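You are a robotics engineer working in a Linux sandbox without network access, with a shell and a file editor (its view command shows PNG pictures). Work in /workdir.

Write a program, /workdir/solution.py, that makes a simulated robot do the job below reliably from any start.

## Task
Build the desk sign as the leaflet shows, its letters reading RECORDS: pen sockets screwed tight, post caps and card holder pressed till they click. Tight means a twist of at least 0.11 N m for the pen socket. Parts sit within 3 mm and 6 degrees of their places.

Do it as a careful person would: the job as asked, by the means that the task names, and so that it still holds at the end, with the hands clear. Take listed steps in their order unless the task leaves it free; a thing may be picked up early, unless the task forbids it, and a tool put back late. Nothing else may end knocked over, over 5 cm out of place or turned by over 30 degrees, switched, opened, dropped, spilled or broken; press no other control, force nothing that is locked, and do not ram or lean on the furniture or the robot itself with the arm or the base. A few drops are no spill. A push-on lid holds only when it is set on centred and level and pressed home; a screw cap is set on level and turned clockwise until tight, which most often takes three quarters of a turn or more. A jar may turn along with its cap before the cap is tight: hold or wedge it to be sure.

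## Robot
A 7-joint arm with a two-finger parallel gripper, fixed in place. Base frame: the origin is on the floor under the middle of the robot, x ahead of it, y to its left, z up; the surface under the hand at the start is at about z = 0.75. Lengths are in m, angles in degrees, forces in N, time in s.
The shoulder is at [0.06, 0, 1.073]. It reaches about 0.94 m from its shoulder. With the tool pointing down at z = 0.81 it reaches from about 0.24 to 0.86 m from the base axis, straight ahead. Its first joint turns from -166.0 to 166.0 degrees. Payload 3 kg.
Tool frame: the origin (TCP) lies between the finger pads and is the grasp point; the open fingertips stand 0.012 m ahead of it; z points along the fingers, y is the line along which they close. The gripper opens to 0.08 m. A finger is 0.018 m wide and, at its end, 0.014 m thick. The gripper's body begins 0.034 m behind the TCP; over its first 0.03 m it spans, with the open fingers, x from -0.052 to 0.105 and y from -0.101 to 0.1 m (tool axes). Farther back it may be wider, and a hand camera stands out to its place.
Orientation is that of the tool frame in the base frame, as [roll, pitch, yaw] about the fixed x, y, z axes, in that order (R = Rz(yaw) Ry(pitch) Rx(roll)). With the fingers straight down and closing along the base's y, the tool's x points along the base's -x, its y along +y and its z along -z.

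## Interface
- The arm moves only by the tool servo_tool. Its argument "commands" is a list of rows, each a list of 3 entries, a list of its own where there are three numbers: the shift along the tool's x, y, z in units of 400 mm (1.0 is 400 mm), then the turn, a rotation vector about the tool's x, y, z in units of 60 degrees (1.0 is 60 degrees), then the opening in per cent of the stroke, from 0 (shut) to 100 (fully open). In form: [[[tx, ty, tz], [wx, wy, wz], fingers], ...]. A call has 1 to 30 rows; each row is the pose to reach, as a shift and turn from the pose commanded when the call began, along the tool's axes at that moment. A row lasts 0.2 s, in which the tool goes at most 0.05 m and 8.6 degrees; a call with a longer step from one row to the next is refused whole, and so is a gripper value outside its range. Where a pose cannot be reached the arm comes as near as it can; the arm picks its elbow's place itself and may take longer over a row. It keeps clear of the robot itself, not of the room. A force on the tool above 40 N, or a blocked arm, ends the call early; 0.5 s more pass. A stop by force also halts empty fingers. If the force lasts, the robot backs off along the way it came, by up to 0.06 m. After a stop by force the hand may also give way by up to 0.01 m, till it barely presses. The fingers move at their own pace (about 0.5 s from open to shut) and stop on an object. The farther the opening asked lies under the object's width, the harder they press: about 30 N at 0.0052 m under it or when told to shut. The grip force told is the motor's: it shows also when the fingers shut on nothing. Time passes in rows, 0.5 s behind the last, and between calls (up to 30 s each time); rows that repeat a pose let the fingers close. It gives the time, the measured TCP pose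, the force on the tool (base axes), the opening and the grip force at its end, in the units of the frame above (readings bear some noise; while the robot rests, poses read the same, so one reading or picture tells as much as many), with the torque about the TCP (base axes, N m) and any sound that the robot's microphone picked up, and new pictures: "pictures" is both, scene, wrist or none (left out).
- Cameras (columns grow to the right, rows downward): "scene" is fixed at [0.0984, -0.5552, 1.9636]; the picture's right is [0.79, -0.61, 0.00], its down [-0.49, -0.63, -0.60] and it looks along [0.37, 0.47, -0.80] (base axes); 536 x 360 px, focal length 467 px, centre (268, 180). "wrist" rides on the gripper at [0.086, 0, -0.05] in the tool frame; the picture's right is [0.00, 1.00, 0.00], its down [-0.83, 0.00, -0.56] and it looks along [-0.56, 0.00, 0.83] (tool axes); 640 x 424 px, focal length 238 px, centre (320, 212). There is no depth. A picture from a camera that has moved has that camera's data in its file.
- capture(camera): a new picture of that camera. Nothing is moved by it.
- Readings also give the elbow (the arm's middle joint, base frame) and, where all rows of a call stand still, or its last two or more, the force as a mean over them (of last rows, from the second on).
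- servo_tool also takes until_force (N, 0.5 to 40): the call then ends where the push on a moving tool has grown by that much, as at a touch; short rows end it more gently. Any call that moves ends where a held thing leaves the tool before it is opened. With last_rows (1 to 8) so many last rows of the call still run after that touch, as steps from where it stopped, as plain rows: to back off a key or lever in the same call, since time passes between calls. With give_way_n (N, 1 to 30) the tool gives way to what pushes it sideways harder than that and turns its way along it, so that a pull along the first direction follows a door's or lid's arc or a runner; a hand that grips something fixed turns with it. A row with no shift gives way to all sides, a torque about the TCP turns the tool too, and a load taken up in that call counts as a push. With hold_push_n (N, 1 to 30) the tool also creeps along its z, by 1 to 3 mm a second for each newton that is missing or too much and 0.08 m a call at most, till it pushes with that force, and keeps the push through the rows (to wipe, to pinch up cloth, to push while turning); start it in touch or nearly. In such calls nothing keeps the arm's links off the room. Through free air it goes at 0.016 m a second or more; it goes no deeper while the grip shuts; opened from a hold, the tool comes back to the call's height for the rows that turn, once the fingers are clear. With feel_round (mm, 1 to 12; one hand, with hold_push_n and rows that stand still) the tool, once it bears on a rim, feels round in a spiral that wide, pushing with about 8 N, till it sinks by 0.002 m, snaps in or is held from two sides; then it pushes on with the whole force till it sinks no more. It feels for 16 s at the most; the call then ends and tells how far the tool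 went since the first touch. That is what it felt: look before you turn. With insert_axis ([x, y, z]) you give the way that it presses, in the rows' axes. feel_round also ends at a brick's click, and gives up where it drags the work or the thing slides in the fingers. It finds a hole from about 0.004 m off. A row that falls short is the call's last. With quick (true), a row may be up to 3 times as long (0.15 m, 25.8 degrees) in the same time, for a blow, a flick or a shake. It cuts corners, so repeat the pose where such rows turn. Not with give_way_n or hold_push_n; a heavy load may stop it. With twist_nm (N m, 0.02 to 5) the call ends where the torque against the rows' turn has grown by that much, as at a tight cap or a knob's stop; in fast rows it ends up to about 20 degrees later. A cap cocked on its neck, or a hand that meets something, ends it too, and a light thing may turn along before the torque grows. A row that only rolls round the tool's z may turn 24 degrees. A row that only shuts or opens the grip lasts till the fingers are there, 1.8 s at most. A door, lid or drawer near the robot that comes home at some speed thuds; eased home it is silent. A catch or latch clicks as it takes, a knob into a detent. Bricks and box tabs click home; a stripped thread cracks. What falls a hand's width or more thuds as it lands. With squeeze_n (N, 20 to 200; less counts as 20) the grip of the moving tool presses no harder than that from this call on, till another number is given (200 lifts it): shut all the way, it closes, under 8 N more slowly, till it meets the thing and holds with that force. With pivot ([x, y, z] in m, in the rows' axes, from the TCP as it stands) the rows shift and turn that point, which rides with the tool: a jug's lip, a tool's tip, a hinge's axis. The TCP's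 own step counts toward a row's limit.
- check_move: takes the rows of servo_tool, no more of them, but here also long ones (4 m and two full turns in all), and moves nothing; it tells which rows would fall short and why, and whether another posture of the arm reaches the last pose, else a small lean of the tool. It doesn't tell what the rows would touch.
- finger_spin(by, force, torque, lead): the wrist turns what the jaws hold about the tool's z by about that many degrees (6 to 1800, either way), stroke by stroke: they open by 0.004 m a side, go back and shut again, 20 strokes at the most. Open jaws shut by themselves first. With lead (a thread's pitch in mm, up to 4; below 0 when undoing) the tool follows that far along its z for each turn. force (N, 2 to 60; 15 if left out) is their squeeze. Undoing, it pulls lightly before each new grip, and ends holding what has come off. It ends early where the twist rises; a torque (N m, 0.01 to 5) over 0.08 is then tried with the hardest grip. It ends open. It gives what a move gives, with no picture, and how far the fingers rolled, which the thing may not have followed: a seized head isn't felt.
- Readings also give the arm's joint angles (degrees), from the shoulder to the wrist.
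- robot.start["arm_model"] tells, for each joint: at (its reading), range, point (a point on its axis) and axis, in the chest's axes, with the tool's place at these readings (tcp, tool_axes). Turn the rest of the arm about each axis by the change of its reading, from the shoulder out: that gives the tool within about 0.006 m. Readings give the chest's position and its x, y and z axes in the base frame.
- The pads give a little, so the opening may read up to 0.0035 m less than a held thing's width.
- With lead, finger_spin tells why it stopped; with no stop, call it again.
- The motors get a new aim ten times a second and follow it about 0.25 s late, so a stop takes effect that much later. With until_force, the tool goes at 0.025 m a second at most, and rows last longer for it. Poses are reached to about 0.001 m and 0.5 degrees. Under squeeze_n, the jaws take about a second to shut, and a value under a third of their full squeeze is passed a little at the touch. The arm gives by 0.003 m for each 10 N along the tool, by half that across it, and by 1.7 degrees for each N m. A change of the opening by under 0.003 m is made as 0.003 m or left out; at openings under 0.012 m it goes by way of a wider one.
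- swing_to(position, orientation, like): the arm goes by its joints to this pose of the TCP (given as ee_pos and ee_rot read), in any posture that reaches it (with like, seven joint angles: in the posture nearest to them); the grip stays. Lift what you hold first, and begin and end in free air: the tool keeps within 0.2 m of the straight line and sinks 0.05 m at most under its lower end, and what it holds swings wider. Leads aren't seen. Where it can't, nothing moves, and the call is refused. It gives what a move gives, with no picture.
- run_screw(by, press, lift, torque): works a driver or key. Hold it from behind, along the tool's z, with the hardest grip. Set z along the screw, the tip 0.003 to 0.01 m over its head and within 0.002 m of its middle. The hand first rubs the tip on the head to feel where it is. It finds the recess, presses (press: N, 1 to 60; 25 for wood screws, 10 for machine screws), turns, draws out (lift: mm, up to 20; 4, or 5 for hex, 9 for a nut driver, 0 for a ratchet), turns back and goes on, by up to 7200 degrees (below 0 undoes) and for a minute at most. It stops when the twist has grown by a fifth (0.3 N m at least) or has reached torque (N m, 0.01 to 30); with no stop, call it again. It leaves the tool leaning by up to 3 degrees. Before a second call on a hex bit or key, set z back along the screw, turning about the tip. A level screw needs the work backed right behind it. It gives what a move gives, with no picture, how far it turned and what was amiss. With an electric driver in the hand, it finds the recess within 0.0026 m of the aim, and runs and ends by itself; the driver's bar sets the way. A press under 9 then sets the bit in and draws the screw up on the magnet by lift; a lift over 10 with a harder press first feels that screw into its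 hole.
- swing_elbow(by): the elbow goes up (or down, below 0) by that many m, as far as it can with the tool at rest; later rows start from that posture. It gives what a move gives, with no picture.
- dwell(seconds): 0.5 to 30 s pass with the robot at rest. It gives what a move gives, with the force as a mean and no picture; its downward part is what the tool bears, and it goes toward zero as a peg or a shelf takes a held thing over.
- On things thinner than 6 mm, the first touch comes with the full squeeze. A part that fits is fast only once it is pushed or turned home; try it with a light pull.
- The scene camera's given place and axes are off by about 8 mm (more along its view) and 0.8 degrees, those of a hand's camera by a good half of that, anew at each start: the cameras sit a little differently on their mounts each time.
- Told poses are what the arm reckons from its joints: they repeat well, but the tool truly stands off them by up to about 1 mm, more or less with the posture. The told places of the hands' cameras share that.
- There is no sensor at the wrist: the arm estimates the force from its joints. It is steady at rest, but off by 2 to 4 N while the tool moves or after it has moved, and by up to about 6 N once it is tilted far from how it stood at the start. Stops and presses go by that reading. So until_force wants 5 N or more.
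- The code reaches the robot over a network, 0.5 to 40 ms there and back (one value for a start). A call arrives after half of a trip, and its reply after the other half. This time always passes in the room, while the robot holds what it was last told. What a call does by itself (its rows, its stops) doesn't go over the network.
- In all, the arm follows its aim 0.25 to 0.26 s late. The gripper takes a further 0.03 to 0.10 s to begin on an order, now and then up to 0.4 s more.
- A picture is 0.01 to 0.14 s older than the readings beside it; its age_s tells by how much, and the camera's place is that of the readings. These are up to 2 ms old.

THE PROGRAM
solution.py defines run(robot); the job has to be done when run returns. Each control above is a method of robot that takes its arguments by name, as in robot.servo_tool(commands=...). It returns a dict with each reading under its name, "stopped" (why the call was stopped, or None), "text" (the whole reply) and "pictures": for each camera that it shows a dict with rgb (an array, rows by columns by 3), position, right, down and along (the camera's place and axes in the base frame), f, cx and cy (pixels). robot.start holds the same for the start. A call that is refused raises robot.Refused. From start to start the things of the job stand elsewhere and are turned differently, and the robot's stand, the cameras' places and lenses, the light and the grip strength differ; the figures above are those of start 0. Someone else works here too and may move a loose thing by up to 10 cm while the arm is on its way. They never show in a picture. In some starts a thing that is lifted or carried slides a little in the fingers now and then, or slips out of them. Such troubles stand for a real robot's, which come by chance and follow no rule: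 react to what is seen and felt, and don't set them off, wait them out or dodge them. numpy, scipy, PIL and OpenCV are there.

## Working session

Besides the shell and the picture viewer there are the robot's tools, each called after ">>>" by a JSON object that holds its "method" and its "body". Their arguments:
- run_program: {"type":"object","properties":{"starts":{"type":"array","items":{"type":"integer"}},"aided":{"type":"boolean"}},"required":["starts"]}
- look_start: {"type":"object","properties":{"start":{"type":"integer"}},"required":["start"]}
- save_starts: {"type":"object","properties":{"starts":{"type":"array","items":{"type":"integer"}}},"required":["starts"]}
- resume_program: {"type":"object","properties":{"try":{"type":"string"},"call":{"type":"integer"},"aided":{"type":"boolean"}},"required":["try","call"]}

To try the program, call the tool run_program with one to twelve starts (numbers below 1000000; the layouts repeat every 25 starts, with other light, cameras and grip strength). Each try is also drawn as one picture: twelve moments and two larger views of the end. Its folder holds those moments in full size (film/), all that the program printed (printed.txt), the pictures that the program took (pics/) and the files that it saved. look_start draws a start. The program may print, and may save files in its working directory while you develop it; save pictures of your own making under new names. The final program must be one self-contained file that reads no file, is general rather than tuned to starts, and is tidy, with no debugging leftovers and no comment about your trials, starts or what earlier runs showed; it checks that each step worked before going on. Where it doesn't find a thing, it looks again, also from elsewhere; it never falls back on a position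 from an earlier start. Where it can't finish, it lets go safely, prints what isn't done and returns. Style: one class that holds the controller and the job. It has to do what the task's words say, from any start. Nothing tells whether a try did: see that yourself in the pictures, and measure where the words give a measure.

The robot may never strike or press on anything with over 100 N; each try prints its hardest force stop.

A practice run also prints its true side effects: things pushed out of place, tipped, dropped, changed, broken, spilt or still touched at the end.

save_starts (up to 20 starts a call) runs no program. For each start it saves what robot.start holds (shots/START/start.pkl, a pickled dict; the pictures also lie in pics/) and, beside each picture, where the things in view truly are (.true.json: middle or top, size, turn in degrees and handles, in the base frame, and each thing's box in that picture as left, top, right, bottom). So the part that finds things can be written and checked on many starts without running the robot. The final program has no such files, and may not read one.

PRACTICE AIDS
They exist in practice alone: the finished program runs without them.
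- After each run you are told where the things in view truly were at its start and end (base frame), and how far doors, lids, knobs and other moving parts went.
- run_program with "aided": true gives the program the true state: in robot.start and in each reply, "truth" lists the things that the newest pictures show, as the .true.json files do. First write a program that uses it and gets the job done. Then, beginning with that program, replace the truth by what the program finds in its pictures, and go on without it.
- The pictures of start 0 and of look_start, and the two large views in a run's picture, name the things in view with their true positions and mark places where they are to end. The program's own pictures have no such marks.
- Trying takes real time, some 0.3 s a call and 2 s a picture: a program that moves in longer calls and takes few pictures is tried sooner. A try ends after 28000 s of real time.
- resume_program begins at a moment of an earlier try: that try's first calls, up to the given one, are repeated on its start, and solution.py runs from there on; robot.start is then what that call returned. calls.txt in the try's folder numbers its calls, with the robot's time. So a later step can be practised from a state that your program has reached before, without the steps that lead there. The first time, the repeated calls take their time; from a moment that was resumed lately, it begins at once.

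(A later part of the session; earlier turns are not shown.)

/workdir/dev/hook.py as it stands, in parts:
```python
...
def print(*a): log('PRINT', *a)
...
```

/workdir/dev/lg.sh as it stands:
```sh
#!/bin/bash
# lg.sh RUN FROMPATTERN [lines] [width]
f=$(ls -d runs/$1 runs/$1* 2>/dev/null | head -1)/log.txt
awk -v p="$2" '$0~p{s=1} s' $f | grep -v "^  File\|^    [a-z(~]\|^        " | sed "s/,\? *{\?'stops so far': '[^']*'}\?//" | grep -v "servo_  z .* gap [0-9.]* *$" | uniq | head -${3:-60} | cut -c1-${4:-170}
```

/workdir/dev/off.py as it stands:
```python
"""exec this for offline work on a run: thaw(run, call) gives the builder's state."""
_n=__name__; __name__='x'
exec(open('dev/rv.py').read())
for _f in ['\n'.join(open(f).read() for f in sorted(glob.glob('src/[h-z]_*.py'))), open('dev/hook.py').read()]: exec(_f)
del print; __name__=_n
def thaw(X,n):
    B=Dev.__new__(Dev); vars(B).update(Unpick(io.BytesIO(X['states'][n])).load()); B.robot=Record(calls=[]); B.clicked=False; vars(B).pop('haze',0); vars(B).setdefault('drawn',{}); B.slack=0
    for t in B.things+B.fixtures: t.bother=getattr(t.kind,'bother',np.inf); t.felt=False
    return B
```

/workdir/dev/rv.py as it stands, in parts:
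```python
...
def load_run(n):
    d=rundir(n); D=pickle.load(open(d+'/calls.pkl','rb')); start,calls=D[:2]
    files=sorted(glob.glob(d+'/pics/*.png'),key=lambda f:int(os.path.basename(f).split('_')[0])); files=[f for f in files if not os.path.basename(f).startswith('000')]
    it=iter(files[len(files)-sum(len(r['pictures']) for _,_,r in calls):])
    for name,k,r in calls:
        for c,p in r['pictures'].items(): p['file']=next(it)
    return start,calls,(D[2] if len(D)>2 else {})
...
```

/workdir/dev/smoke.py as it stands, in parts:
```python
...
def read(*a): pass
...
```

View /workdir/v/a.png

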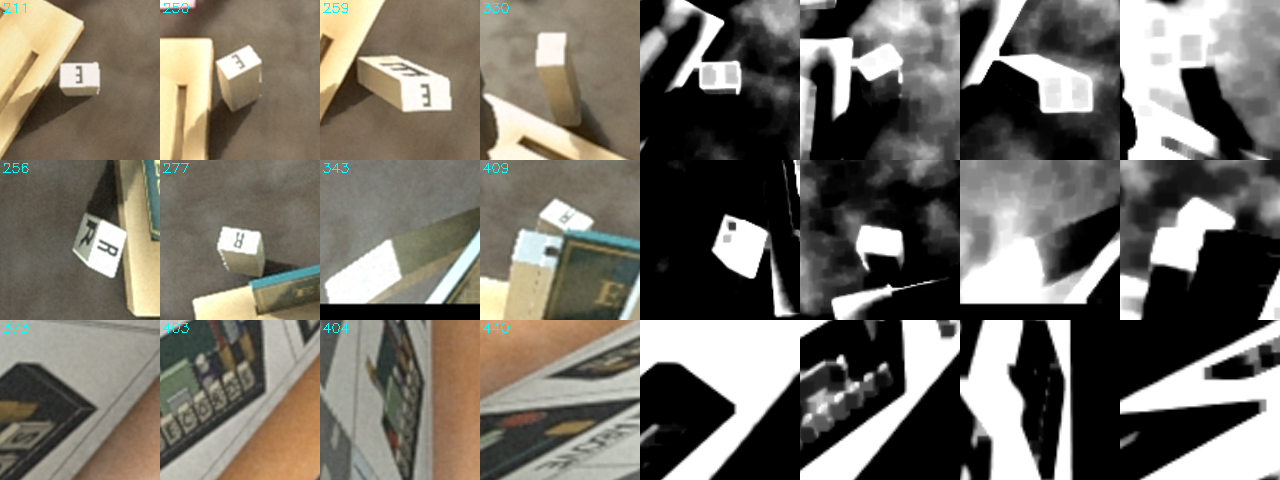

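```bash
cd /workdir && sed -n 13,226p src/h_motion.py; cat src/e_arm.py
```

```text
class SignBuilder:
    def __init__(self, robot):
        self.robot = robot
        self.arm = arm_model(robot.start)
        self.opening = WIDE                 # what the fingers were last told
        self.mount = np.eye(4)              # the camera's true pose, from its told one
        self.site = None                    # where the plinth stood at first
        self.plinth, self.trays = None, []
        self.drawn = {}                     # the trays that were drawn forward, with where they stood
        self.fixtures = []                  # plinth, trays and leaflet
        self.things = []                    # the parts, as far as they are found
        self.held = None
        self.seated = {}                    # by seat, the parts that are home
        self.tried = []                     # the seats that a part was brought to
        self.fastened = set()               # the seats where a part was screwed tight or clicked
        self.lost = []                      # the parts that weren't where they seemed to be
        self.last = None                    # the part that was handled last
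        self.slack = 0.0                    # how much of the margin round things is given up in a tight place
        self.clicked = False
        self.gains = np.ones(3)             # what makes the camera's colours true
        self.note(robot.start)

    # ------------------------------------------------------------ moving

    def note(self, reply):
        self.reply, self.gap = reply, reply['finger_gap']
        self.joints = np.array(reply['joint angles'])
        self.clicked |= any(sound in str(reply.get('heard')) for sound in ('click', 'snap'))
        self.tool = pose(reply['ee_pos'], Rotation.from_euler('xyz', reply['ee_rot'], degrees=True).as_matrix())
        if self.held:
            self.held.T = self.tool @ self.held.in_hand

    def send(self, poses, **options):
        """One call that takes the hand through the poses; gives why it stopped early, if so."""
        steps = inverse(self.tool) @ np.array(poses)
        turns = Rotation.from_matrix(steps[:, :3, :3]).as_rotvec(degrees=True)
        rows = [[(step[:3, 3] / 0.4).tolist(), (angle / 60).tolist(), float(100 * self.opening / WIDE)]
                for step, angle in zip(steps, turns)]
        self.note(self.robot.servo_tool(commands=rows, **options))
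        if self.held and self.gap < max(self.held.width - 4.5 * MM, 1 * MM):
            thing, self.held = self.held, None
            self.forget(thing)
            raise Trouble(f'the {thing.kind.name} slipped out')
        return self.reply['stopped']

    def settle(self, goal, within, tries=2):
        """Takes up what the hand is off its goal."""
        for _ in range(tries):
            if norm((goal - self.tool)[:3, 3]) > within or norm(turn_between(self.tool, goal)) > within / (2 * MM):
                self.send([*waypoints(self.tool, goal), goal])

    def follow_path(self, path):
        for k in range(0, len(path), 22):
            some = path[k:k + 22]
            if self.send([*some, some[-1]]):
                raise Trouble(f"the arm was {self.reply['stopped']}")
            if norm((some[-1] - self.tool)[:3, 3]) > 15 * MM:
                raise Trouble('the arm fell short')

    def creep(self, goal, force=7, stride=1.5 * MM, **options):
        """Goes slowly to the goal; tells whether it met something on the way."""
        path = waypoints(self.tool, goal, stride=stride, swing=1.0)
        return any(self.send(path[k:k + 30], until_force=force, **options) for k in range(0, len(path), 30))

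    def ease_off(self):
        """Takes back the push with which the hand bears down."""
        if self.reply['ft_force'][2] > 4:
            self.send([shifted(self.tool, 0.45 * MM * self.reply['ft_force'][2] * UP)] * 2)

    def rise(self, by, stride=0.02):
        self.ease_off()
        self.follow_path(waypoints(self.tool, shifted(self.tool, by * UP), stride=stride))

    def blockers(self, *left_out):
        """The boxes of everything that stands on the desk or is in the hand."""
        things = [thing for thing in self.fixtures + self.things if thing not in left_out]
        return np.vstack([moved_boxes(self.site, SURROUNDINGS[1:]), boxes_of(*things)])

    def world(self, *left_out):
        """The boxes that the hand has to keep clear of: also under the caps, and where a lost part was."""
        eaves = [moved_boxes(thing.T, block(25, 25, -64, 0)) for thing in self.seated.values() if thing.kind is CAP]
        ghosts = [thing for kind in filter(self.missing, PARTS)
                  for thing in [thing for thing in self.lost if thing.kind is kind][-self.missing(kind):]]
        boxes = np.vstack([self.blockers(self.held, *left_out), boxes_of(*ghosts), *eaves])
        boxes[:, 3, :3] = np.maximum(boxes[:, 3, :3] - self.slack, 2.5 * MM)
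        return np.vstack([moved_boxes(self.site, SURROUNDINGS[:1]), boxes])

    def haze(self, less=0):
        """The layer over the desk in which parts that aren't found may stand."""
        height = max([70] + [kind.size[2] / MM + 30 for kind in filter(self.missing, PARTS)])
        return block(3000, 3000, 0, height - less, self.site)

    def load_boxes(self):
        return moved_boxes(self.held.in_hand, self.held.kind.boxes) if self.held else NO_BOXES

    def movers(self):
        """The boxes of the hand and of what it holds, in the tool's frame."""
        return np.vstack([HAND_BODY, finger_boxes(max(self.gap, self.opening)), self.load_boxes()])

    def route(self, goal):
        """The lowest way up, across and down to the goal that is clear and within the joints' range."""
        world, movers = self.world(), self.movers()
        if norm((goal - self.tool)[:2, 3]) > 0.12:
            world = np.vstack([world, self.haze()])
            movers = np.vstack([movers, moved_boxes(pose(-SAG * self.tool[2, :3]), self.load_boxes())])
        lowest = max(goal[2, 3], self.tool[2, 3])
        for height in lowest + np.array([0, 1, 2, 3, 4, 5, 6, 8, 10, 13, 16, 20]) * 0.015:
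            a, b = (shifted(T, (height - T[2, 3]) * UP) for T in (self.tool, goal))
            upright = [hand(T[:3, 3], yaw_and_lean(T)[0]) for T in (a, b)]
            for long_way, stops in itertools.product((False, True), ([a, b], [a, *upright, b])):
                across = np.vstack([waypoints(p, q, long_way and 2 * k + 2 == len(stops), 0.015)
                                    for k, (p, q) in enumerate(zip(stops, stops[1:]))])
                if clearance(moved_boxes(across, movers), world, 8 * MM).min() < 8 * MM:
                    continue
                legs = [waypoints(p, q, long_way and 2 * k == len(stops))
                        for k, (p, q) in enumerate(zip([self.tool, *stops], [*stops, goal]))
                        if not np.allclose(p, q, atol=1e-4)]
                path = np.vstack(legs or [goal[None]])
                trail, miss = follow(self.arm, [self.joints], path[:, None])
                room = joint_room(self.arm, np.vstack([self.joints, trail[:, 0]]))
                if (miss < 0.003 and room.min() >= min(2, room[0] - 0.5)
                        and arm_clearance(self.arm, trail[:, 0], self.world()).min() > 0):
                    return path
        return None

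    def raise_elbow(self):
        """Brings the elbow back up where it has drifted aside."""
        upright = postures(self.arm, [self.tool])[0]
        sunk = forward(self.arm, upright)[2][0, 3, 2] - forward(self.arm, self.joints[None])[2][0, 3, 2]
        if sunk > 0.015:
            self.note(self.robot.swing_elbow(by=float(sunk)))

    def travel(self, goal, within=2 * MM):
        path = self.route(goal)
        if path is None:
            home = self.site @ hand((0, -0.2, 0.25), 90)
            detour = self.route(home)
            if detour is not None:
                self.follow_path(detour)
            self.raise_elbow()
            path = self.route(goal)
        if path is None:
            raise Trouble('the arm has no clear way there')
        top = len(path) - 1 - path[::-1, 2, 3].round(4).argmax()
        far = norm((goal - self.tool)[:2, 3]) > 0.05 or norm(turn_between(self.tool, goal)) > 20
        if far:
            self.follow_path(path[:top + 1])
            self.raise_elbow()
            path = waypoints(self.tool, goal) if top + 1 < len(path) else []
        self.follow_path(path)
        self.settle(goal, within)

    def strains(self, tools, opening, world, others, *room):
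        """What each pose of the hand costs: in the world and for the joints, then by each of the others."""
        costs = np.zeros((1 + len(others), len(tools)))
        costs[0], opening = tightness(tools, opening, world, *room), np.broadcast_to(opening, len(tools))
        free = np.flatnonzero(np.isfinite(costs[0]))
        if len(free):
            rough = (tools[free, :3] * [20, 20, 20, 100]).round().reshape(len(free), -1)
            _, some, like = np.unique(rough + 0.0, axis=0, return_index=True, return_inverse=True)
            q, spare = postures(self.arm, tools[free[some]])
            above = follow(self.arm, q, [shifted(tools[free[some]], 0.05 * k * UP) for k in (1, 2)])[0][-1]
            spare = np.minimum(spare, joint_room(self.arm, above))
            costs[0, free] += np.where(spare > 4, 2 * np.maximum(1 - spare / 20, 0) ** 2, np.inf)[like.ravel()]
            for cost, boxes in zip(costs, [world, *others]):
                cost[free] += np.where(arm_clearance(self.arm, q, boxes) > 8 * MM, 0, np.inf)[like.ravel()]
            for cost, boxes in zip(costs[1:], others):
                cost[free] += tightness(tools[free], opening[free], boxes, *room)
        return costs

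    def strain(self, tools, opening, world, *room):
        return self.strains(tools, opening, world, [], *room)[0]

    # ------------------------------------------------------------ looking

    def snap(self):
        view = make_view(self.robot.capture(camera='wrist')['pictures']['wrist'], self.tool, self.gap)
        view.T, view.gains = view.told @ self.mount, self.gains
        return view

    def look_at(self, point, eye, yaw=None, tilt=-15):
        """A picture of the point from the eye, or from as near to it as the hand gets."""
        inward = unit((self.arm.points[0] - eye) * [1, 1, 0])
        moves = np.array([back * inward + up * UP for back in (0, 0.03, 0.06, 0.1, 0.15)
                          for up in (0, 0.025, 0.05, 0.08, 0.12)])
        now = yaw_and_lean(self.tool)[0] if yaw is None else yaw
        angles = np.array(list(itertools.product(range(-180, 180, 15), range(-30, 31, 15))))
        tools = np.tile([hand((0, 0, 0), now + a, b) for a, b in angles], (len(moves), 1, 1, 1))
        tools[..., :3, 3] = eye + moves[:, None] - (tools @ CAMERA)[..., :3, 3]
        sight = unit(np.einsum('mi,maij->maj', point - eye - moves, (tools @ CAMERA)[..., :3, :3]))
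        cost = (norm(moves)[:, None] / 0.03 + (norm(sight - unit(np.array([0, -0.15, 1]))) / 0.4) ** 4
                + np.abs(angles[:, 0]) / (120 if yaw is None else 30) + np.abs(angles[:, 1] - tilt) / 30)
        world = self.world()
        cost += 5 * np.array([hidden(eye + move, point[None], world, -2 * MM) for move in moves])
        order = np.argsort(cost.ravel())[:1500]
        tools, cost = tools.reshape(-1, 4, 4)[order], cost.ravel()[order]
        world = np.vstack([world, self.haze(40)])
        best = (np.inf, None)
        for k in range(0, len(cost), 50):
            if cost[k] < best[0]:
                total = cost[k:k + 50] + self.strain(tools[k:k + 50], WIDE, world, 20 * MM, 10 * MM)
                best = min(best, (total.min(), k + total.argmin()), key=lambda pair: pair[0])
        if best[1] is None:
            raise Trouble('the hand cannot get a look there')
        if not self.held:
            self.opening = WIDE
        self.travel(tools[best[1]], 6 * MM)
        return self.snap()

    def look_near(self, frame, point, eye, **how):
        """As look_at, with the places in mm in some frame."""
        return self.look_at(place(frame, np.array(point) * MM), place(frame, np.array(eye) * MM), **how)

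# ---------------------------------------------------------------- the arm

CAMERA = pose((0.086, 0, -0.05)) @ turn('y', -34.2) @ turn('z', 90)     # on the hand, as told
FINGERTIP, WIDE = 12 * MM, 80 * MM
HAND_BODY = np.vstack([
    box((-22, 22), (-102, 102), (-50, -34)), box((-27, 27), (-102, 102), (-70, -50)),
    box((-33, 33), (-102, 102), (-105, -70)), box((-45, 45), (-92, 92), (-155, -100)),
    box((-53, -20), (-32, 32), (-85, -43)), box((25, 85), (-9, 9), (-92, -58)), box((-17, 17), (-12, 12), (-28, 1), CAMERA)])
SHUT_FINGERS = np.vstack([box((-wide, wide), side * np.array(y), z) for side in (-1, 1) for wide, y, z in (
    (9.5, (0, 14.7), (-13, 12.3)), (11, (2.5, 21), (-21, -9)), (11, (2.5, 27), (-40, -21)))])
FACING = np.array([1.0, 0.0, 0.0])
OPEN_FINGERS = make_shape(      # their lines that face the camera, by y and z, and the side that is paler
    [edge_rows([9, side * y0, z0], [9, side * y1, z1], FACING, FACING, HOLLOW, (0, side * paler, 0), 1.5)
     for side in (-1, 1) for y0, z0, y1, z1, paler in (
         (49.3, -5, 49.3, 9, 1), (54.4, -5, 54.4, 9, -1), (40.5, 9.7, 54, 9.7, 0), (47.4, -5.9, 40, -12.3, 1), (56.3, -6, 65, -19.5, -1))],
    [block(18, 108, -20, 10)])


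def finger_boxes(gap):
    """The fingers at an opening, or at each of a list of openings."""
    boxes = np.tile(SHUT_FINGERS, np.shape(gap) + (1, 1, 1))
    boxes[..., 1, 3] += np.multiply.outer(gap, np.sign(SHUT_FINGERS[:, 1, 3])) / 2
    return boxes


def arm_model(start):
    """The joints' axes and the tool's pose at the start readings, in the base frame."""
    model = start['arm_model']
    chest = pose(start['chest position'], Rotation.from_matrix(np.array(start['chest axes']).T).as_matrix())
    tool = pose(model['tcp'], Rotation.from_matrix(np.array(model['tool_axes']).T).as_matrix())
    axes = unit(np.array(model['axis'])) @ chest[:3, :3].T
    return Record(axes=axes, points=place(chest, model['point']), tool=chest @ tool,
                  skews=np.cross(axes[:, None], -np.eye(3)),
                  angles=np.array(model['at']), limits=np.array(model['range']).T)


def forward(arm, q):
    """For a stack of joint angles: the tool's poses, the joints' axes and points on them."""
    R, p = np.tile(np.eye(3), (len(q), 1, 1)), np.zeros((len(q), 3))
    axes, points = [], []
    for angle, axis, K, point in zip(np.radians(q - arm.angles).T, arm.axes, arm.skews, arm.points):
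        axes.append(R @ axis)
        points.append(R @ point + p)
        R = R @ (np.eye(3) + np.sin(angle)[:, None, None] * K + (1 - np.cos(angle))[:, None, None] * (K @ K))
        p = points[-1] - R @ point
    T = np.tile(np.eye(4), (len(q), 1, 1))
    T[:, :3, :3], T[:, :3, 3] = R, p
    return T @ arm.tool, np.stack(axes, 1), np.stack(points, 1)


def follow(arm, q, paths):
    """The joint angles along paths (step, path, 4, 4) with the least joint motion, and the miss."""
    q, trail, miss = np.array(q, float), [], 0.0
    for goals in paths:
        for _ in range(3):
            T, axes, points = forward(arm, q)
            error = np.c_[goals[:, :3, 3] - T[:, :3, 3],
                          0.5 * np.cross(T[:, :3, :3], goals[:, :3, :3], axis=1).sum(2)]
            J = np.concatenate([np.cross(axes, T[:, None, :3, 3] - points), axes], 2)
            step = (J @ np.linalg.solve(J.swapaxes(1, 2) @ J + 1e-4 * np.eye(6), error[..., None]))[..., 0]
            q = q + np.clip(np.degrees(step), -25, 25)
        trail.append(q)
        miss = np.maximum(miss, norm(error))
    return np.array(trail), miss


def joint_room(arm, q):
    """How many degrees the joints are from their ends, and elbow and wrist from being straight."""
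    room = np.minimum(q - arm.limits[0], arm.limits[1] - q).min(-1)
    return np.minimum(room, np.minimum(q[..., 3] - 30, q[..., 5] - 6))


def arm_clearance(arm, q, boxes):
    """The least gap of the forearm and wrist, taken as balls, to the boxes."""
    T, axes, points = forward(arm, q)
    elbow, wrist, along, side = points[:, 3], points[:, 4], axes[:, 4], axes[:, 5]
    housing = [T[:, :3, 3] - back * T[:, :3, 2] for back in (0.16, 0.19, 0.22, 0.245)]
    balls = [(elbow, 0.10), (wrist - 0.33 * along, 0.08), (wrist - 0.25 * along, 0.07), (wrist, 0.058),
             ((wrist + housing[1]) / 2, 0.06)] + [(centre, 0.052) for centre in housing]
    balls += [(wrist + 0.072 * side - back * along, 0.058) for back in (0, 0.06, 0.12, 0.18)]
    centres, radii = zip(*balls)
    return (point_gaps(np.stack(centres, 1), boxes).min(2) - radii).min(1)


def yaw_and_lean(T):
    """A hand pose as the yaw of the upright hand and the turn that then leans it."""
    axis = np.cross(-UP, T[:3, 2])
    lean = unit(axis) * np.arctan2(norm(axis), -T[2, 2])
    yaw = heading(-Rotation.from_rotvec(-lean).apply(T[:3, 0]))
    return yaw, turn('z', -yaw)[:3, :3] @ lean


def blend(A, B, shares, long_way=False):
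    """Poses between two poses of the hand: straight in place, even in yaw and in lean."""
    (yaw_a, lean_a), (yaw_b, lean_b) = yaw_and_lean(A), yaw_and_lean(B)
    swing = wrap(yaw_b - yaw_a)
    swing -= long_way * np.copysign(360, swing)
    shares = np.asarray(shares, float)[:, None]
    R = (Rotation.from_rotvec((yaw_a + shares * swing) * UP, degrees=True)
         * Rotation.from_rotvec(lean_a + shares * (lean_b - lean_a)) * Rotation.from_rotvec([0, np.pi, 0]))
    out = np.tile(np.eye(4), (len(shares), 1, 1))
    out[:, :3, :3], out[:, :3, 3] = R.as_matrix(), A[:3, 3] + shares * (B[:3, 3] - A[:3, 3])
    return out


def waypoints(A, B, long_way=False, stride=0.035, swing=7.0):
    """The poses from A (left out) to B, at most stride and swing apart."""
    rough = blend(A, B, np.linspace(0, 1, 9), long_way)
    angle = 8 * max(norm(turn_between(a, b)) for a, b in zip(rough, rough[1:]))
    count = max(1, int(np.ceil(max(norm(B[:3, 3] - A[:3, 3]) / stride, angle / swing))))
    return blend(A, B, np.arange(1, count + 1) / count, long_way)


def postures(arm, tools):
    """Joint angles for each tool pose with the elbow up, and how much room the joints have."""
    paths, seeds = [], []
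    for T in tools:
        bearing = heading(T[:3, 3] - arm.points[0])
        yaw = bearing + np.clip(wrap(yaw_and_lean(T)[0] - bearing - 45), -160, 160) + 45
        seeds.append([bearing, 25, 0, 120, 0, 35, bearing - yaw])
        paths.append(blend(hand(T[:3, 3], yaw), T, [0, 0, 0.2, 0.4, 0.6, 0.8, 1, 1]))
    paths = np.array(paths).swapaxes(0, 1)
    q = follow(arm, seeds, paths[:-1])[0][-1]
    (q,), miss = follow(arm, q, paths[-1:])
    q = wrap(q - arm.limits.mean(0)) + arm.limits.mean(0)
    return q, np.where(miss < 0.002, joint_room(arm, q), -99)
```

```bash
cd /workdir && dev/lg.sh 027_start49 "^STEP" 44 190; echo ------; grep -n -B6 -A3 "no clear way" runs/027_start85/log.txt | cut -c1-190 | head -50
```

```text
STEP #53 0 pen socket  
  SLIDE #53 tray (325.2 16.4 -0.0 | 0.0 -0.0 0.2) by [  -0. -120.   -0.] tool (325.2 16.4 26.0 | 180.0 0.0 -74.8) cost 19.7
     #58 servo_ until_for=5 z 27.5 F [0.5, -1.1, 2.6] gap 80.1 row 17: touch 
     #59 servo_ hold_push=22 z 27.1 F [-1.5, 6.6, 22.6] gap 80.1  
     #60 servo_ hold_push=22 z 27.2 F [7.1, -4.2, 21.4] gap 79.8  
   follow #64 tray 0.61 [5.5 25.6 -0.0 | -0.0 -0.0 1.2]
STEP #64 0 pen socket  
  TAKE #64 pen socket   (410.4 -64.7 24.9 | 90.0 -0.0 144.9) tool (413.8 -59.9 32.6 | 180.0 15.0 -125.1) open 28 cost 13.2 aside cpu 41
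   refit #67 pen socket 0.48 (406.6 -61.5 24.9 | 90.0 -0.0 144.1) [-3.5 3.0 0.0 | 0.0 -0.0 -0.8] [ 0.7 -0.9]
     #69 servo_ until_for=9 z 33.0 F [-0.1, -0.7, 1.2] gap 32.1  
   refit #70 pen socket 0.49 (407.3 -61.2 24.9 | 90.0 -0.0 143.9) [0.7 0.3 0.0 | 0.0 -0.0 -0.2] [ 0.8 -1.6]
     #77 servo_ until_for=9 z 32.2 F [1.8, 0.8, 0.6] gap 22.2  
   hold #78 0.71 [-1.6 0.0 -3.7 | -0.1 9.7 -0.4]
     #79 servo_ until_for=9 z 34.6 F [1.6, 0.1, -0.1] gap 22.2  
   hold #80 0.56 [0.1 -0.2 0.4 | -0.3 -0.8 -0.5]
     #81 servo_ until_for=9 z 28.2 F [1.5, -0.2, 1.6] gap 22.2  
     #82 servo_ until_for=6 z 18.2 F [0.2, 0.4, 3.5] gap 22.2 row 19: touch 
   refit #85 pen socket 0.67 (-415.7 -240.5 10.9 | 90.0 -0.0 134.4) [1.7 -3.4 0.0 | 0.0 -0.0 -0.9] [-0.1 -3.5]
STEP #85 0 pen socket  
  TAKE #85 pen socket   (-415.7 -240.5 10.9 | 90.0 -0.0 134.4) tool (-388.5 -214.0 21.3 | -180.0 30.0 44.4) open 28 cost 6.9 aside cpu 41
   refit #90 pen socket 0.63 (-416.4 -241.3 10.9 | 90.0 -0.0 133.6) [-0.5 -1.0 -0.0 | -0.0 0.0 -0.8] [-0.2 -4.3]
     #92 servo_ until_for=9 z 21.5 F [0.2, -0.1, 0.5] gap 36.0  
   refit #93 pen socket 0.52 (-416.4 -242.1 10.9 | 90.0 -0.0 134.1) [-0.1 -0.7 -0.0 | -0.0 0.0 0.6] [-0.7 -5. ]
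     #97 servo_ until_for=9 z 51.8 F [1.8, 0.0, 1.3] gap 21.6  
   hold #100 0.93 [4.5 0.2 -2.4 | -0.0 3.4 -0.0]
     #101 servo_ until_for=9 z 40.6 F [3.4, 0.8, 0.3] gap 21.6  
     #102 servo_ until_for=6 z 39.3 F [2.7, 0.3, 2.6] gap 21.6 row 6: touch 
   refit #105 pen socket 0.80 (-400.3 -220.3 0.0 | -0.0 -0.0 135.2) [-0.2 -0.0 0.0 | 0.0 -0.0 0.0] [ 0.3 -6.3]
STEP #105 0 pen socket  
  TAKE #105 pen socket   (-400.3 -220.3 0.0 | -0.0 -0.0 135.2) tool (-400.3 -220.3 32.0 | 180.0 0.0 -59.8) open 28 cost 0.1 home cpu 42
   refit #108 pen socket 0.60 (-402.0 -221.7 0.0 | 0.0 -0.0 135.2) [-1.7 -1.4 0.0 | 0.0 0.0 0.0] [ 0.9 -6.6]
     #110 servo_ until_for=9 z 32.5 F [0.6, -1.1, 1.7] gap 35.7  
   refit #111 pen socket 0.56 (-402.1 -222.2 0.0 | -0.0 -0.0 135.2) [-0.1 -0.5 -0.0 | 0.0 -0.0 0.0] [ 1.4 -7.4]
  OVER #113
     #116 servo_ until_for=9 z 80.1 F [-1.3, 1.0, 2.6] gap 22.8  
   hold #118 0.69 [-0.1 0.0 -0.3 | -0.0 -0.5 0.0]
   follow #118 plinth 0.49 [0.0 -0.0 0.0 | -0.0 0.0 0.0]
   seat [0.0 0.0 0.0 | -0.0 -0.0 -0.0]
     #121 servo_ until_for=7 z 60.7 F [1.7, 0.1, 0.2] gap 22.8 row 7: touch 
   inserted #121 [0.1 -0.1 4.6 | 0.1 0.1 -0.1]
     #122 finger by=1080 force=15 torque=0.16 lead=1.25 z 57.9 F [-0.1, 1.3, 1.1] gap 36.0  {'fingers rolled': 1080.0, 'strokes': 7}
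     #123 finger by=1080 force=15 torque=0.16 lead=1.25 z 56.9 F [1.3, -0.2, 1.1] gap 34.8 the twist at the wrist rose to the torque asked for {'fingers rolled': 361.0, 'strokes': 4}
   follow #126 plinth 0.79 [0.9 -0.4 0.0 | -0.0 0.0 -0.2]
STEP #126 1 pen socket  
------
383-STEP #634 19 blue pen  
384-  TAKE #634 blue pen None (368.4 -2.1 18.0 | 1.5 -1.5 -0.5) tool (365.7 -4.8 121.9 | 180.0 -2.1 44.5) open 16 cost 0.7 home cpu 90
385-   refit #638 blue pen 0.90 (362.1 -11.4 18.0 | -8.7 3.0 -0.9) [-1.1 2.3 -0.8 | -10.1 4.6 -0.3] [0. 0.]
386-     #640 servo_ until_for=9 z 121.1 F [1.0, 0.5, 1.8] gap 24.0  
387-   refit #641 blue pen 0.98 (365.2 -10.0 18.0 | -9.8 3.3 -1.0) [3.5 2.6 -0.2 | -1.1 0.3 0.0] [0. 0.]
388-  OVER #644
389:PRINT the arm has no clear way there
390-     #645 servo_  z 165.6 F [-0.8, 1.3, 1.0] gap 9.6  {'out of reach, approached as far as the arm can': 'row 1 (row 1: the arm is stretched; short by 0.006 m and 0.0 degrees)'}
391:PRINT the arm has no clear way there
392-STEP #645 19 blue pen  
393-  OVER #645
394:PRINT the arm has no clear way there
395:PRINT the arm has no clear way there
396-STEP #646 19 blue pen  
397-  OVER #646
398:PRINT the arm has no clear way there
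399:PRINT the arm has no clear way there
400-STEP #647 19 blue pen  
401-  OVER #647
402:PRINT the arm has no clear way there
403:PRINT the arm has no clear way there
404-STEP #648 19 blue pen  
405-  OVER #648
406:PRINT the arm has no clear way there
407-     #649 servo_  z 195.5 F [-1.1, 0.5, 0.8] gap 9.6  {'out of reach, approached as far as the arm can': 'row 1 (row 1: the arm is stretched; short by 0.006 m and 0.0 degrees)'}
408:PRINT the arm has no clear way there
409-STEP #649 19 blue pen  
410-  OVER #649
411:PRINT the arm has no clear way there
412:PRINT the arm has no clear way there
413-STEP #650 19 blue pen  
414-  OVER #650
415:PRINT the arm has no clear way there
416-     #652 servo_  z 215.2 F [1.1, -1.3, -0.7] gap 9.6  {'out of reach, approached as far as the arm can': 'row 1 (row 1: the arm is stretched; short by 0.015 m and 0.0 degrees)'}
417-PRINT the arm fell short
418-STEP #652 19 blue pen  
```

```bash
cd /workdir && dev/lg.sh 027_start49 "^STEP #126" 40 220; sed -n 418,432p runs/027_start85/log.txt | cut -c1-190; python - <<'EOF'
exec(open('dev/off.py').read())
for r,ns in (('027_start85',(641,643,644,645,652,654,655,656,657)),('027_start49',(128,130,132,134,136,138,140,150))):
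    start,calls,X=load_run(r)
    for n in ns:
        c=calls[n-1]; print(r,n,c[0],c[2].get('ee_pos'),c[2].get('ee_rot'),c[2].get('joint angles'))
print(start['arm_model']['range'])
EOF
```

```text
STEP #126 1 pen socket  
   refit #129 pen socket 0.70 (305.5 203.5 10.9 | -90.0 0.0 -66.4) [0.8 -0.1 0.0 | 0.0 -0.0 0.5] [ 0.8 -0.8]
  TAKE #129 pen socket   (305.5 203.5 10.9 | -90.0 0.0 -66.4) tool (310.7 201.6 23.5 | -162.0 -16.1 17.5) open 29 cost 21.4 rough cpu 49
PRINT the arm has no clear way there
STEP #131 1 pen socket  
  TAKE #131 pen socket   (305.5 203.5 10.9 | -90.0 0.0 -66.4) tool (310.7 201.6 23.5 | -162.0 -16.1 17.5) open 29 cost 21.4 rough cpu 59
PRINT the arm has no clear way there
STEP #133 1 pen socket  
  TAKE #133 pen socket   (305.5 203.5 10.9 | -90.0 0.0 -66.4) tool (310.7 201.6 23.5 | -162.0 -16.1 17.5) open 29 cost 21.4 rough cpu 69
PRINT the arm has no clear way there
STEP #135 1 pen socket  
  TAKE #135 pen socket   (305.5 203.5 10.9 | -90.0 0.0 -66.4) tool (310.7 201.6 23.5 | -162.0 -16.1 17.5) open 29 cost 21.4 rough cpu 79
PRINT the arm has no clear way there
STEP #137 1 pen socket  
  TAKE #137 pen socket   (305.5 203.5 10.9 | -90.0 0.0 -66.4) tool (310.7 201.6 23.5 | -162.0 -16.1 17.5) open 29 cost 21.4 rough cpu 89
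PRINT the arm has no clear way there
     #139 servo_  z 258.4 F [0.3, -0.3, 0.7] gap 79.8  {'out of reach, approached as far as the arm can': 'row 2 (row 2: the arm is stretched; short by 0.014 m and 0.0 degrees)'}
PRINT the arm fell short
STEP #139 1 pen socket  
  TAKE #139 pen socket   (305.5 203.5 10.9 | -90.0 0.0 -66.4) tool (310.7 201.6 23.5 | -162.0 -16.1 17.5) open 29 cost 21.4 rough cpu 99
PRINT the arm has no clear way there
     #141 servo_  z 271.6 F [-0.1, 0.5, 0.9] gap 79.8  {'out of reach, approached as far as the arm can': 'row 2 (row 2: the arm is stretched; short by 0.014 m and 0.0 degrees)'}
PRINT the arm fell short
STEP #141 1 pen socket  
  TAKE #141 pen socket   (305.5 203.5 10.9 | -90.0 0.0 -66.4) tool (310.7 201.6 23.5 | -162.0 -16.1 17.5) open 29 cost 21.4 rough cpu 109
PRINT the arm has no clear way there
     #143 servo_  z 284.6 F [1.4, 2.0, 0.6] gap 79.8  {'out of reach, approached as far as the arm can': 'row 2 (row 2: the arm is stretched; short by 0.014 m and 0.0 degrees)'}
PRINT the arm fell short
STEP #143 1 pen socket  
  TAKE #143 pen socket   (305.5 203.5 10.9 | -90.0 0.0 -66.4) tool (310.7 201.6 23.5 | -162.0 -16.1 17.5) open 29 cost 21.4 rough cpu 119
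PRINT the arm has no clear way there
     #145 servo_  z 290.4 F [0.0, -1.0, 1.2] gap 79.8  {'out of reach, approached as far as the arm can': 'row 1 (row 1: the arm is stretched; short by 0.006 m and 0.0 degrees)'}
PRINT the arm fell short
STEP #145 1 pen socket  
  TAKE #145 pen socket   (305.5 203.5 10.9 | -90.0 0.0 -66.4) tool (310.7 201.6 23.5 | -162.0 -16.1 17.5) open 29 cost 21.4 rough cpu 130
PRINT the arm has no clear way there
     #147 servo_  z 297.1 F [2.4, 0.1, 0.2] gap 79.8  {'out of reach, approached as far as the arm can': 'row 1 (row 1: the arm is stretched; short by 0.007 m and 0.0 degrees)'}
PRINT the arm fell short
STEP #147 1 pen socket  
  TAKE #147 pen socket   (305.5 203.5 10.9 | -90.0 0.0 -66.4) tool (310.7 201.6 23.5 | -162.0 -16.1 17.5) open 29 cost 21.4 rough cpu 142
STEP #652 19 blue pen  
  OVER #652
     #656 servo_ until_for=9 z 189.8 F [0.3, 1.4, 2.0] gap 9.6  
   hold #658 0.79 [1.5 0.0 2.1 | 0.1 -0.5 0.0]
   follow #658 plinth 0.57 [0.1 0.1 0.0 | 0.0 0.0 0.1]
   refit #658 pen socket 0.72 (130.9 -7.5 24.0 | 0.0 -0.0 -0.3) [-1.2 0.4 0.0 | -0.0 -0.0 0.0] [ 1.9 -5.1]
   seat [-1.0 0.4 0.0 | 0.0 0.0 0.0]
     #661 servo_ until_for=7 z 142.1 F [0.1, -0.4, 1.1] gap 9.6  
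   inserted #661 [0.3 0.3 -1.8 | 0.1 0.1 -0.0]
   follow #664 plinth 0.55 [0.0 0.1 -0.0 | -0.0 0.0 0.0]
   refit #664 blue pen 0.58 (131.5 -7.5 38.0 | 0.5 1.9 -0.3) [1.5 -0.2 -0.0 | 0.5 1.9 -0.0] [0. 0.]
   misfit 0.52
   follow #672 plinth 0.63 [-0.4 -0.7 -0.0 | 0.0 -0.0 0.2]
  SLIDE #672 tray (328.0 -89.2 -0.0 | 0.0 -0.0 -0.5) by [ -3. 104.   0.] tool (328.0 -89.2 26.0 | 180.0 -0.0 -90.0) cost 6.0
     #677 servo_ until_for=5 z 26.2 F [0.4, -0.9, 0.8] gap 79.9 row 19: touch 
027_start85 641 capture None None None
027_start85 643 servo_tool [0.6411, -0.5101, 0.8705] [175.4, 8.8, -46.0] [-43.3, 74.1, 10.7, 27.2, -13.8, 88.4, -172.3]
027_start85 644 servo_tool [0.6386, -0.5087, 0.9157] [175.4, 8.6, -46.0] [-40.7, 67.9, 1.1, 31.6, -4.7, 89.6, -174.2]
027_start85 645 servo_tool [0.6385, -0.5087, 0.9156] [175.4, 8.7, -46.0] [-40.7, 67.9, 1.2, 31.6, -4.8, 89.6, -174.1]
027_start85 652 servo_tool [0.6353, -0.5054, 0.9652] [175.5, 8.5, -45.9] [-39.7, 67.8, -2.3, 24.6, -1.6, 96.5, -175.2]
027_start85 654 servo_tool [0.6265, -0.2736, 0.9799] [179.9, -0.1, 74.6] [10.1, 24.1, -39.8, 106.2, 18.5, 56.2, 67.7]
027_start85 655 servo_tool [0.6262, -0.274, 0.9649] [-179.8, -0.7, 74.6] [9.1, 25.5, -38.9, 106.5, 20.1, 55.2, 66.5]
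027_start85 656 servo_tool [0.6257, -0.2746, 0.9398] [179.7, -0.6, 74.1] [8.4, 27.3, -37.8, 107.9, 21.8, 51.8, 65.9]
027_start85 657 servo_tool [0.6262, -0.2735, 0.9396] [179.9, -0.1, 74.7] [8.7, 27.5, -37.9, 107.8, 21.3, 51.8, 65.9]
027_start49 128 servo_tool [0.3559, -0.7767, 0.8351] [179.7, 15.1, 59.5] [-53.8, 74.7, -32.0, 41.8, 21.0, 59.0, 49.7]
027_start49 130 servo_tool [0.356, -0.7767, 0.8352] [179.7, 15.1, 59.5] [-53.8, 74.7, -32.0, 41.8, 21.0, 59.0, 49.7]
027_start49 132 servo_tool [0.3561, -0.777, 0.8751] [179.7, 15.1, 59.5] [-53.1, 70.7, -32.5, 43.5, 20.5, 61.4, 49.1]
027_start49 134 servo_tool [0.3563, -0.7769, 0.9151] [179.7, 15.1, 59.5] [-53.1, 67.7, -32.9, 43.1, 19.8, 64.7, 48.8]
027_start49 136 servo_tool [0.3559, -0.7771, 0.9554] [179.7, 15.1, 59.5] [-53.9, 66.0, -33.1, 39.8, 19.1, 69.2, 48.8]
027_start49 138 servo_tool [0.3558, -0.777, 0.9956] [179.7, 15.1, 59.5] [-58.2, 69.5, -32.6, 25.7, 19.0, 78.4, 50.0]
027_start49 140 servo_tool [0.3548, -0.7747, 1.0085] [179.7, 15.1, 59.5] [-58.1, 68.0, -32.0, 26.4, 18.1, 79.2, 49.9]
027_start49 150 servo_tool [0.3519, -0.7673, 1.0538] [179.5, 15.2, 59.6] [-58.5, 63.9, -29.4, 26.6, 15.0, 82.2, 49.7]
[[-164.0, 164.0], [-99.0, 99.0], [-164.0, 164.0], [6.0, 174.0], [-164.0, 164.0], [-33.0, 179.0], [-209.0, 119.0]]
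```

```bash
cd /workdir && dev/lg.sh 027_start68 "^STEP.*red pen" 75 170 | grep -v "follow"; dev/lg.sh 027_start85 "^STEP.*red pen" 12 170
```

```text
STEP #638 18 red pen  
  TAKE #638 red pen None (424.8 15.8 18.0 | 0.0 -1.5 4.6) tool (422.1 15.6 122.0 | 180.0 1.5 -175.4) open 16 cost 0.7 home cpu 92
   refit #640 red pen 0.74 (425.6 14.0 18.0 | -6.0 -0.6 4.7) [1.3 5.1 -0.3 | -6.0 0.4 -0.0] [0. 0.]
     #642 servo_ until_for=9 z 121.7 F [-0.7, 2.3, 0.8] gap 23.2  
   refit #643 red pen 0.44 (426.6 13.6 18.0 | -5.9 -0.9 4.7) [0.7 -0.5 0.0 | 0.1 -0.2 0.0] [0. 0.]
  OVER #646
     #649 servo_ until_for=9 z 189.6 F [-0.5, 1.9, 0.4] gap 9.9  
   hold #650 0.77 [5.6 0.1 -7.3 | -0.2 -0.6 0.0]
   refit #650 pen socket 0.68 (77.9 -6.7 24.0 | 0.0 -0.0 -0.8) [-0.4 0.2 -0.0 | 0.0 -0.0 -0.0] [ 3.8 -6.5]
   seat [-0.4 0.2 -0.0 | 0.0 0.0 0.0]
     #651 servo_ until_for=9 z 181.9 F [-0.7, 0.7, -0.2] gap 9.9  
   hold #652 0.81 [-0.2 0.0 -0.2 | -0.1 0.2 -0.0]
   refit #652 pen socket 0.71 (78.2 -6.8 24.0 | 0.0 -0.0 -0.8) [0.0 -0.1 0.0 | 0.0 -0.0 -0.0] [ 4.5 -7.2]
   seat [-0.3 0.1 -0.0 | 0.0 0.0 0.0]
     #655 servo_ until_for=7 z 141.8 F [-0.6, 1.9, 1.1] gap 9.9 row 24: touch 
     #656 servo_ hold_push=10 feel_roun=2.5 z 141.5 F [0.1, -2.9, 8.9] gap 9.9  {'the tool went since the first touch': [-0.0003, 0.0012, -0.0005]}
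     #657 servo_ until_for=7 z 141.5 F [1.0, -1.3, 1.2] gap 9.9 row 5: touch 
  OVER #658
     #659 servo_ until_for=9 z 182.4 F [-0.4, 1.0, -1.0] gap 9.9  
   hold #660 0.86 [-0.1 0.2 -0.0 | -0.2 0.2 -0.0]
   refit #660 pen socket 0.65 (78.5 -7.2 24.0 | 0.0 -0.0 -0.7) [0.1 0.1 0.0 | 0.0 -0.0 -0.0] [ 5.2 -7.8]
   seat [-0.3 0.2 -0.0 | 0.0 0.0 0.0]
     #663 servo_ until_for=7 z 141.3 F [1.0, 1.6, 1.8] gap 9.9 row 23: touch 
     #664 servo_ hold_push=10 feel_roun=4 z 140.6 F [4.3, -2.6, 8.7] gap 9.9  {'the tool went since the first touch': [-0.0021, 0.0008, -0.0007]}
     #665 servo_ until_for=7 z 140.3 F [-0.4, 0.7, 2.2] gap 9.9 row 4: touch 
  OVER #666
     #667 servo_ until_for=9 z 182.1 F [0.9, 1.3, 0.8] gap 9.9  
   hold #668 0.89 [0.5 -0.0 0.6 | 0.0 -0.2 0.0]
   refit #668 pen socket 0.58 (78.4 -6.6 24.0 | 0.0 -0.0 -0.8) [-0.0 -0.1 0.0 | 0.0 -0.0 -0.0] [ 6.  -8.4]
   seat [-0.3 0.0 -0.0 | 0.0 0.0 0.0]
     #671 servo_ until_for=7 z 140.5 F [0.6, 2.0, 0.4] gap 9.9 row 26: touch 
     #672 servo_ hold_push=10 feel_roun=5 z 139.6 F [-10.9, 3.1, 10.6] gap 9.9  {'the tool went since the first touch': [0.0039, 0.0055, -0.0008]}
     #673 servo_ until_for=7 z 139.7 F [-6.2, 0.7, 4.4] gap 9.9 row 4: touch 
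PRINT the red pen does not go in
     #679 servo_ until_for=9 z 61.0 F [-0.3, -1.2, 2.8] gap 9.9  
   hold #680 0.94 [0.3 -0.2 0.3 | 0.3 -0.3 0.0]
     #681 servo_ until_for=9 z 51.8 F [-0.5, 1.2, 2.7] gap 9.9  
     #682 servo_ until_for=6 z 46.3 F [0.5, -0.4, 1.3] gap 9.9 row 13: touch 
   refit #685 red pen 0.89 (-453.4 -251.5 4.9 | -0.2 87.4 30.2) [3.4 1.5 2.9 | 1.3 -2.2 0.6] [0. 0.]
STEP #685 18 red pen  
  TAKE #685 red pen None (-453.4 -251.5 4.9 | -0.0 87.4 30.4) tool (-367.1 -200.8 17.9 | -180.0 -42.4 -149.5) open 16 cost 9.0 home cpu 94
   refit #687 red pen 0.75 (-453.0 -251.4 4.9 | -0.2 84.9 30.5) [-0.0 0.3 2.9 | 1.3 -2.2 0.3] [0. 0.]
     #689 servo_ until_for=9 z 21.2 F [1.4, 1.3, 1.3] gap 23.7  
   refit #690 red pen 0.80 (-459.3 -254.4 4.9 | 0.2 83.7 30.5) [-6.1 -3.6 1.4 | 0.7 -1.0 -0.5] [0. 0.]
  FORGET #692 red pen (-459.3 -254.4 4.9 | 0.2 83.7 30.5)
PRINT the fingers did not close on the red pen
STEP #694 18 red pen  
  FOUND #701 red pen 0.93 (-485.3 -207.0 4.9 | 90.0 0.0 120.7)
  SEEK #701 red pen 1 -> 0
  TAKE #701 red pen None (-485.3 -207.0 4.9 | 90.0 0.0 120.7) tool (-403.5 -158.5 16.5 | -180.0 -15.0 -149.3) open 16 cost 19.2 home cpu 116
   refit #704 red pen 0.72 (-485.5 -206.9 4.9 | 85.0 -0.0 120.5) [-0.3 -0.2 5.8 | 2.6 -4.3 -0.2] [0. 0.]
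     #706 servo_ until_for=9 z 24.5 F [-0.3, 0.6, -1.1] gap 23.9  
   refit #707 red pen 0.74 (-490.1 -208.9 4.9 | 86.0 -0.0 120.1) [-4.3 -2.4 -1.2 | -0.5 0.9 -0.4] [0. 0.]
  FORGET #709 red pen (-490.1 -208.9 4.9 | 86.0 -0.0 120.1)
PRINT the fingers did not close on the red pen
STEP #711 18 red pen  
  FOUND #718 red pen 0.84 (-484.9 -206.7 7.5 | 91.8 -0.0 120.9)
  SEEK #718 red pen 1 -> 0
  TAKE #718 red pen None (-484.9 -206.7 7.5 | 91.8 0.0 120.9) tool (-425.2 -171.1 16.9 | 180.0 16.8 30.9) open 16 cost 19.4 home cpu 139
   refit #721 red pen 0.74 (-482.9 -203.8 7.5 | 88.1 -0.0 119.7) [2.6 1.7 4.3 | 1.9 -3.2 -1.1] [0. 0.]
     #723 servo_ until_for=9 z 21.3 F [-0.2, 1.6, 2.5] gap 24.6  
   refit #724 red pen 0.69 (-482.4 -203.5 7.5 | 87.9 -0.0 119.8) [0.5 0.4 0.3 | 0.1 -0.2 0.1] [0. 0.]
  FORGET #725 red pen (-482.4 -203.5 7.5 | 87.9 -0.0 119.8)
PRINT the fingers did not close on the red pen
STEP #727 18 red pen  
STEP #564 18 red pen  
  TAKE #564 red pen None (428.9 -2.9 18.0 | 1.5 -1.5 -0.6) tool (426.1 -5.6 121.9 | -180.0 2.1 -135.5) open 16 cost 1.2 home cpu 74
   refit #566 red pen 0.78 (431.0 -4.7 18.0 | -5.4 -1.4 -0.4) [2.3 6.1 -0.3 | -6.9 0.2 -0.1] [0. 0.]
     #567 servo_  z 174.7 F [-0.4, -0.6, -0.2] gap 23.3  {'out of reach, approached as far as the arm can': 'row 1 (row 1: the arm is stretched; short by 0.01 m and 4.0 d
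     #568 servo_ until_for=9 z 167.2 F [-0.7, 0.1, 1.3] gap 23.3  {'out of reach, approached as far as the arm can': 'row 3 (row 3: the arm is stretched; short by 0.004 m
   refit #569 red pen 0.76 (430.1 -6.6 18.0 | -6.2 -1.0 -0.5) [-0.5 -1.0 -0.1 | -0.8 0.4 -0.1] [0. 0.]
     #570 servo_  z 164.1 F [0.5, 1.5, -0.2] gap 23.3  {'out of reach, approached as far as the arm can': 'row 1 (row 1: the arm is stretched; short by 0.021 m and 2.0 de
  FORGET #571 red pen (430.1 -6.6 18.0 | -6.2 -1.0 -0.5)
PRINT the fingers did not close on the red pen
STEP #573 18 red pen  
     #574 servo_  z 203.4 F [-1.0, -1.4, -0.2] gap 79.9  {'out of reach, approached as far as the arm can': 'row 1 (row 1: the arm is stretched; short by 0.015 m and 0.0 
   follow #574 plinth 0.00 [0.0 0.0 0.0 | 0.0 0.0 0.0]
```

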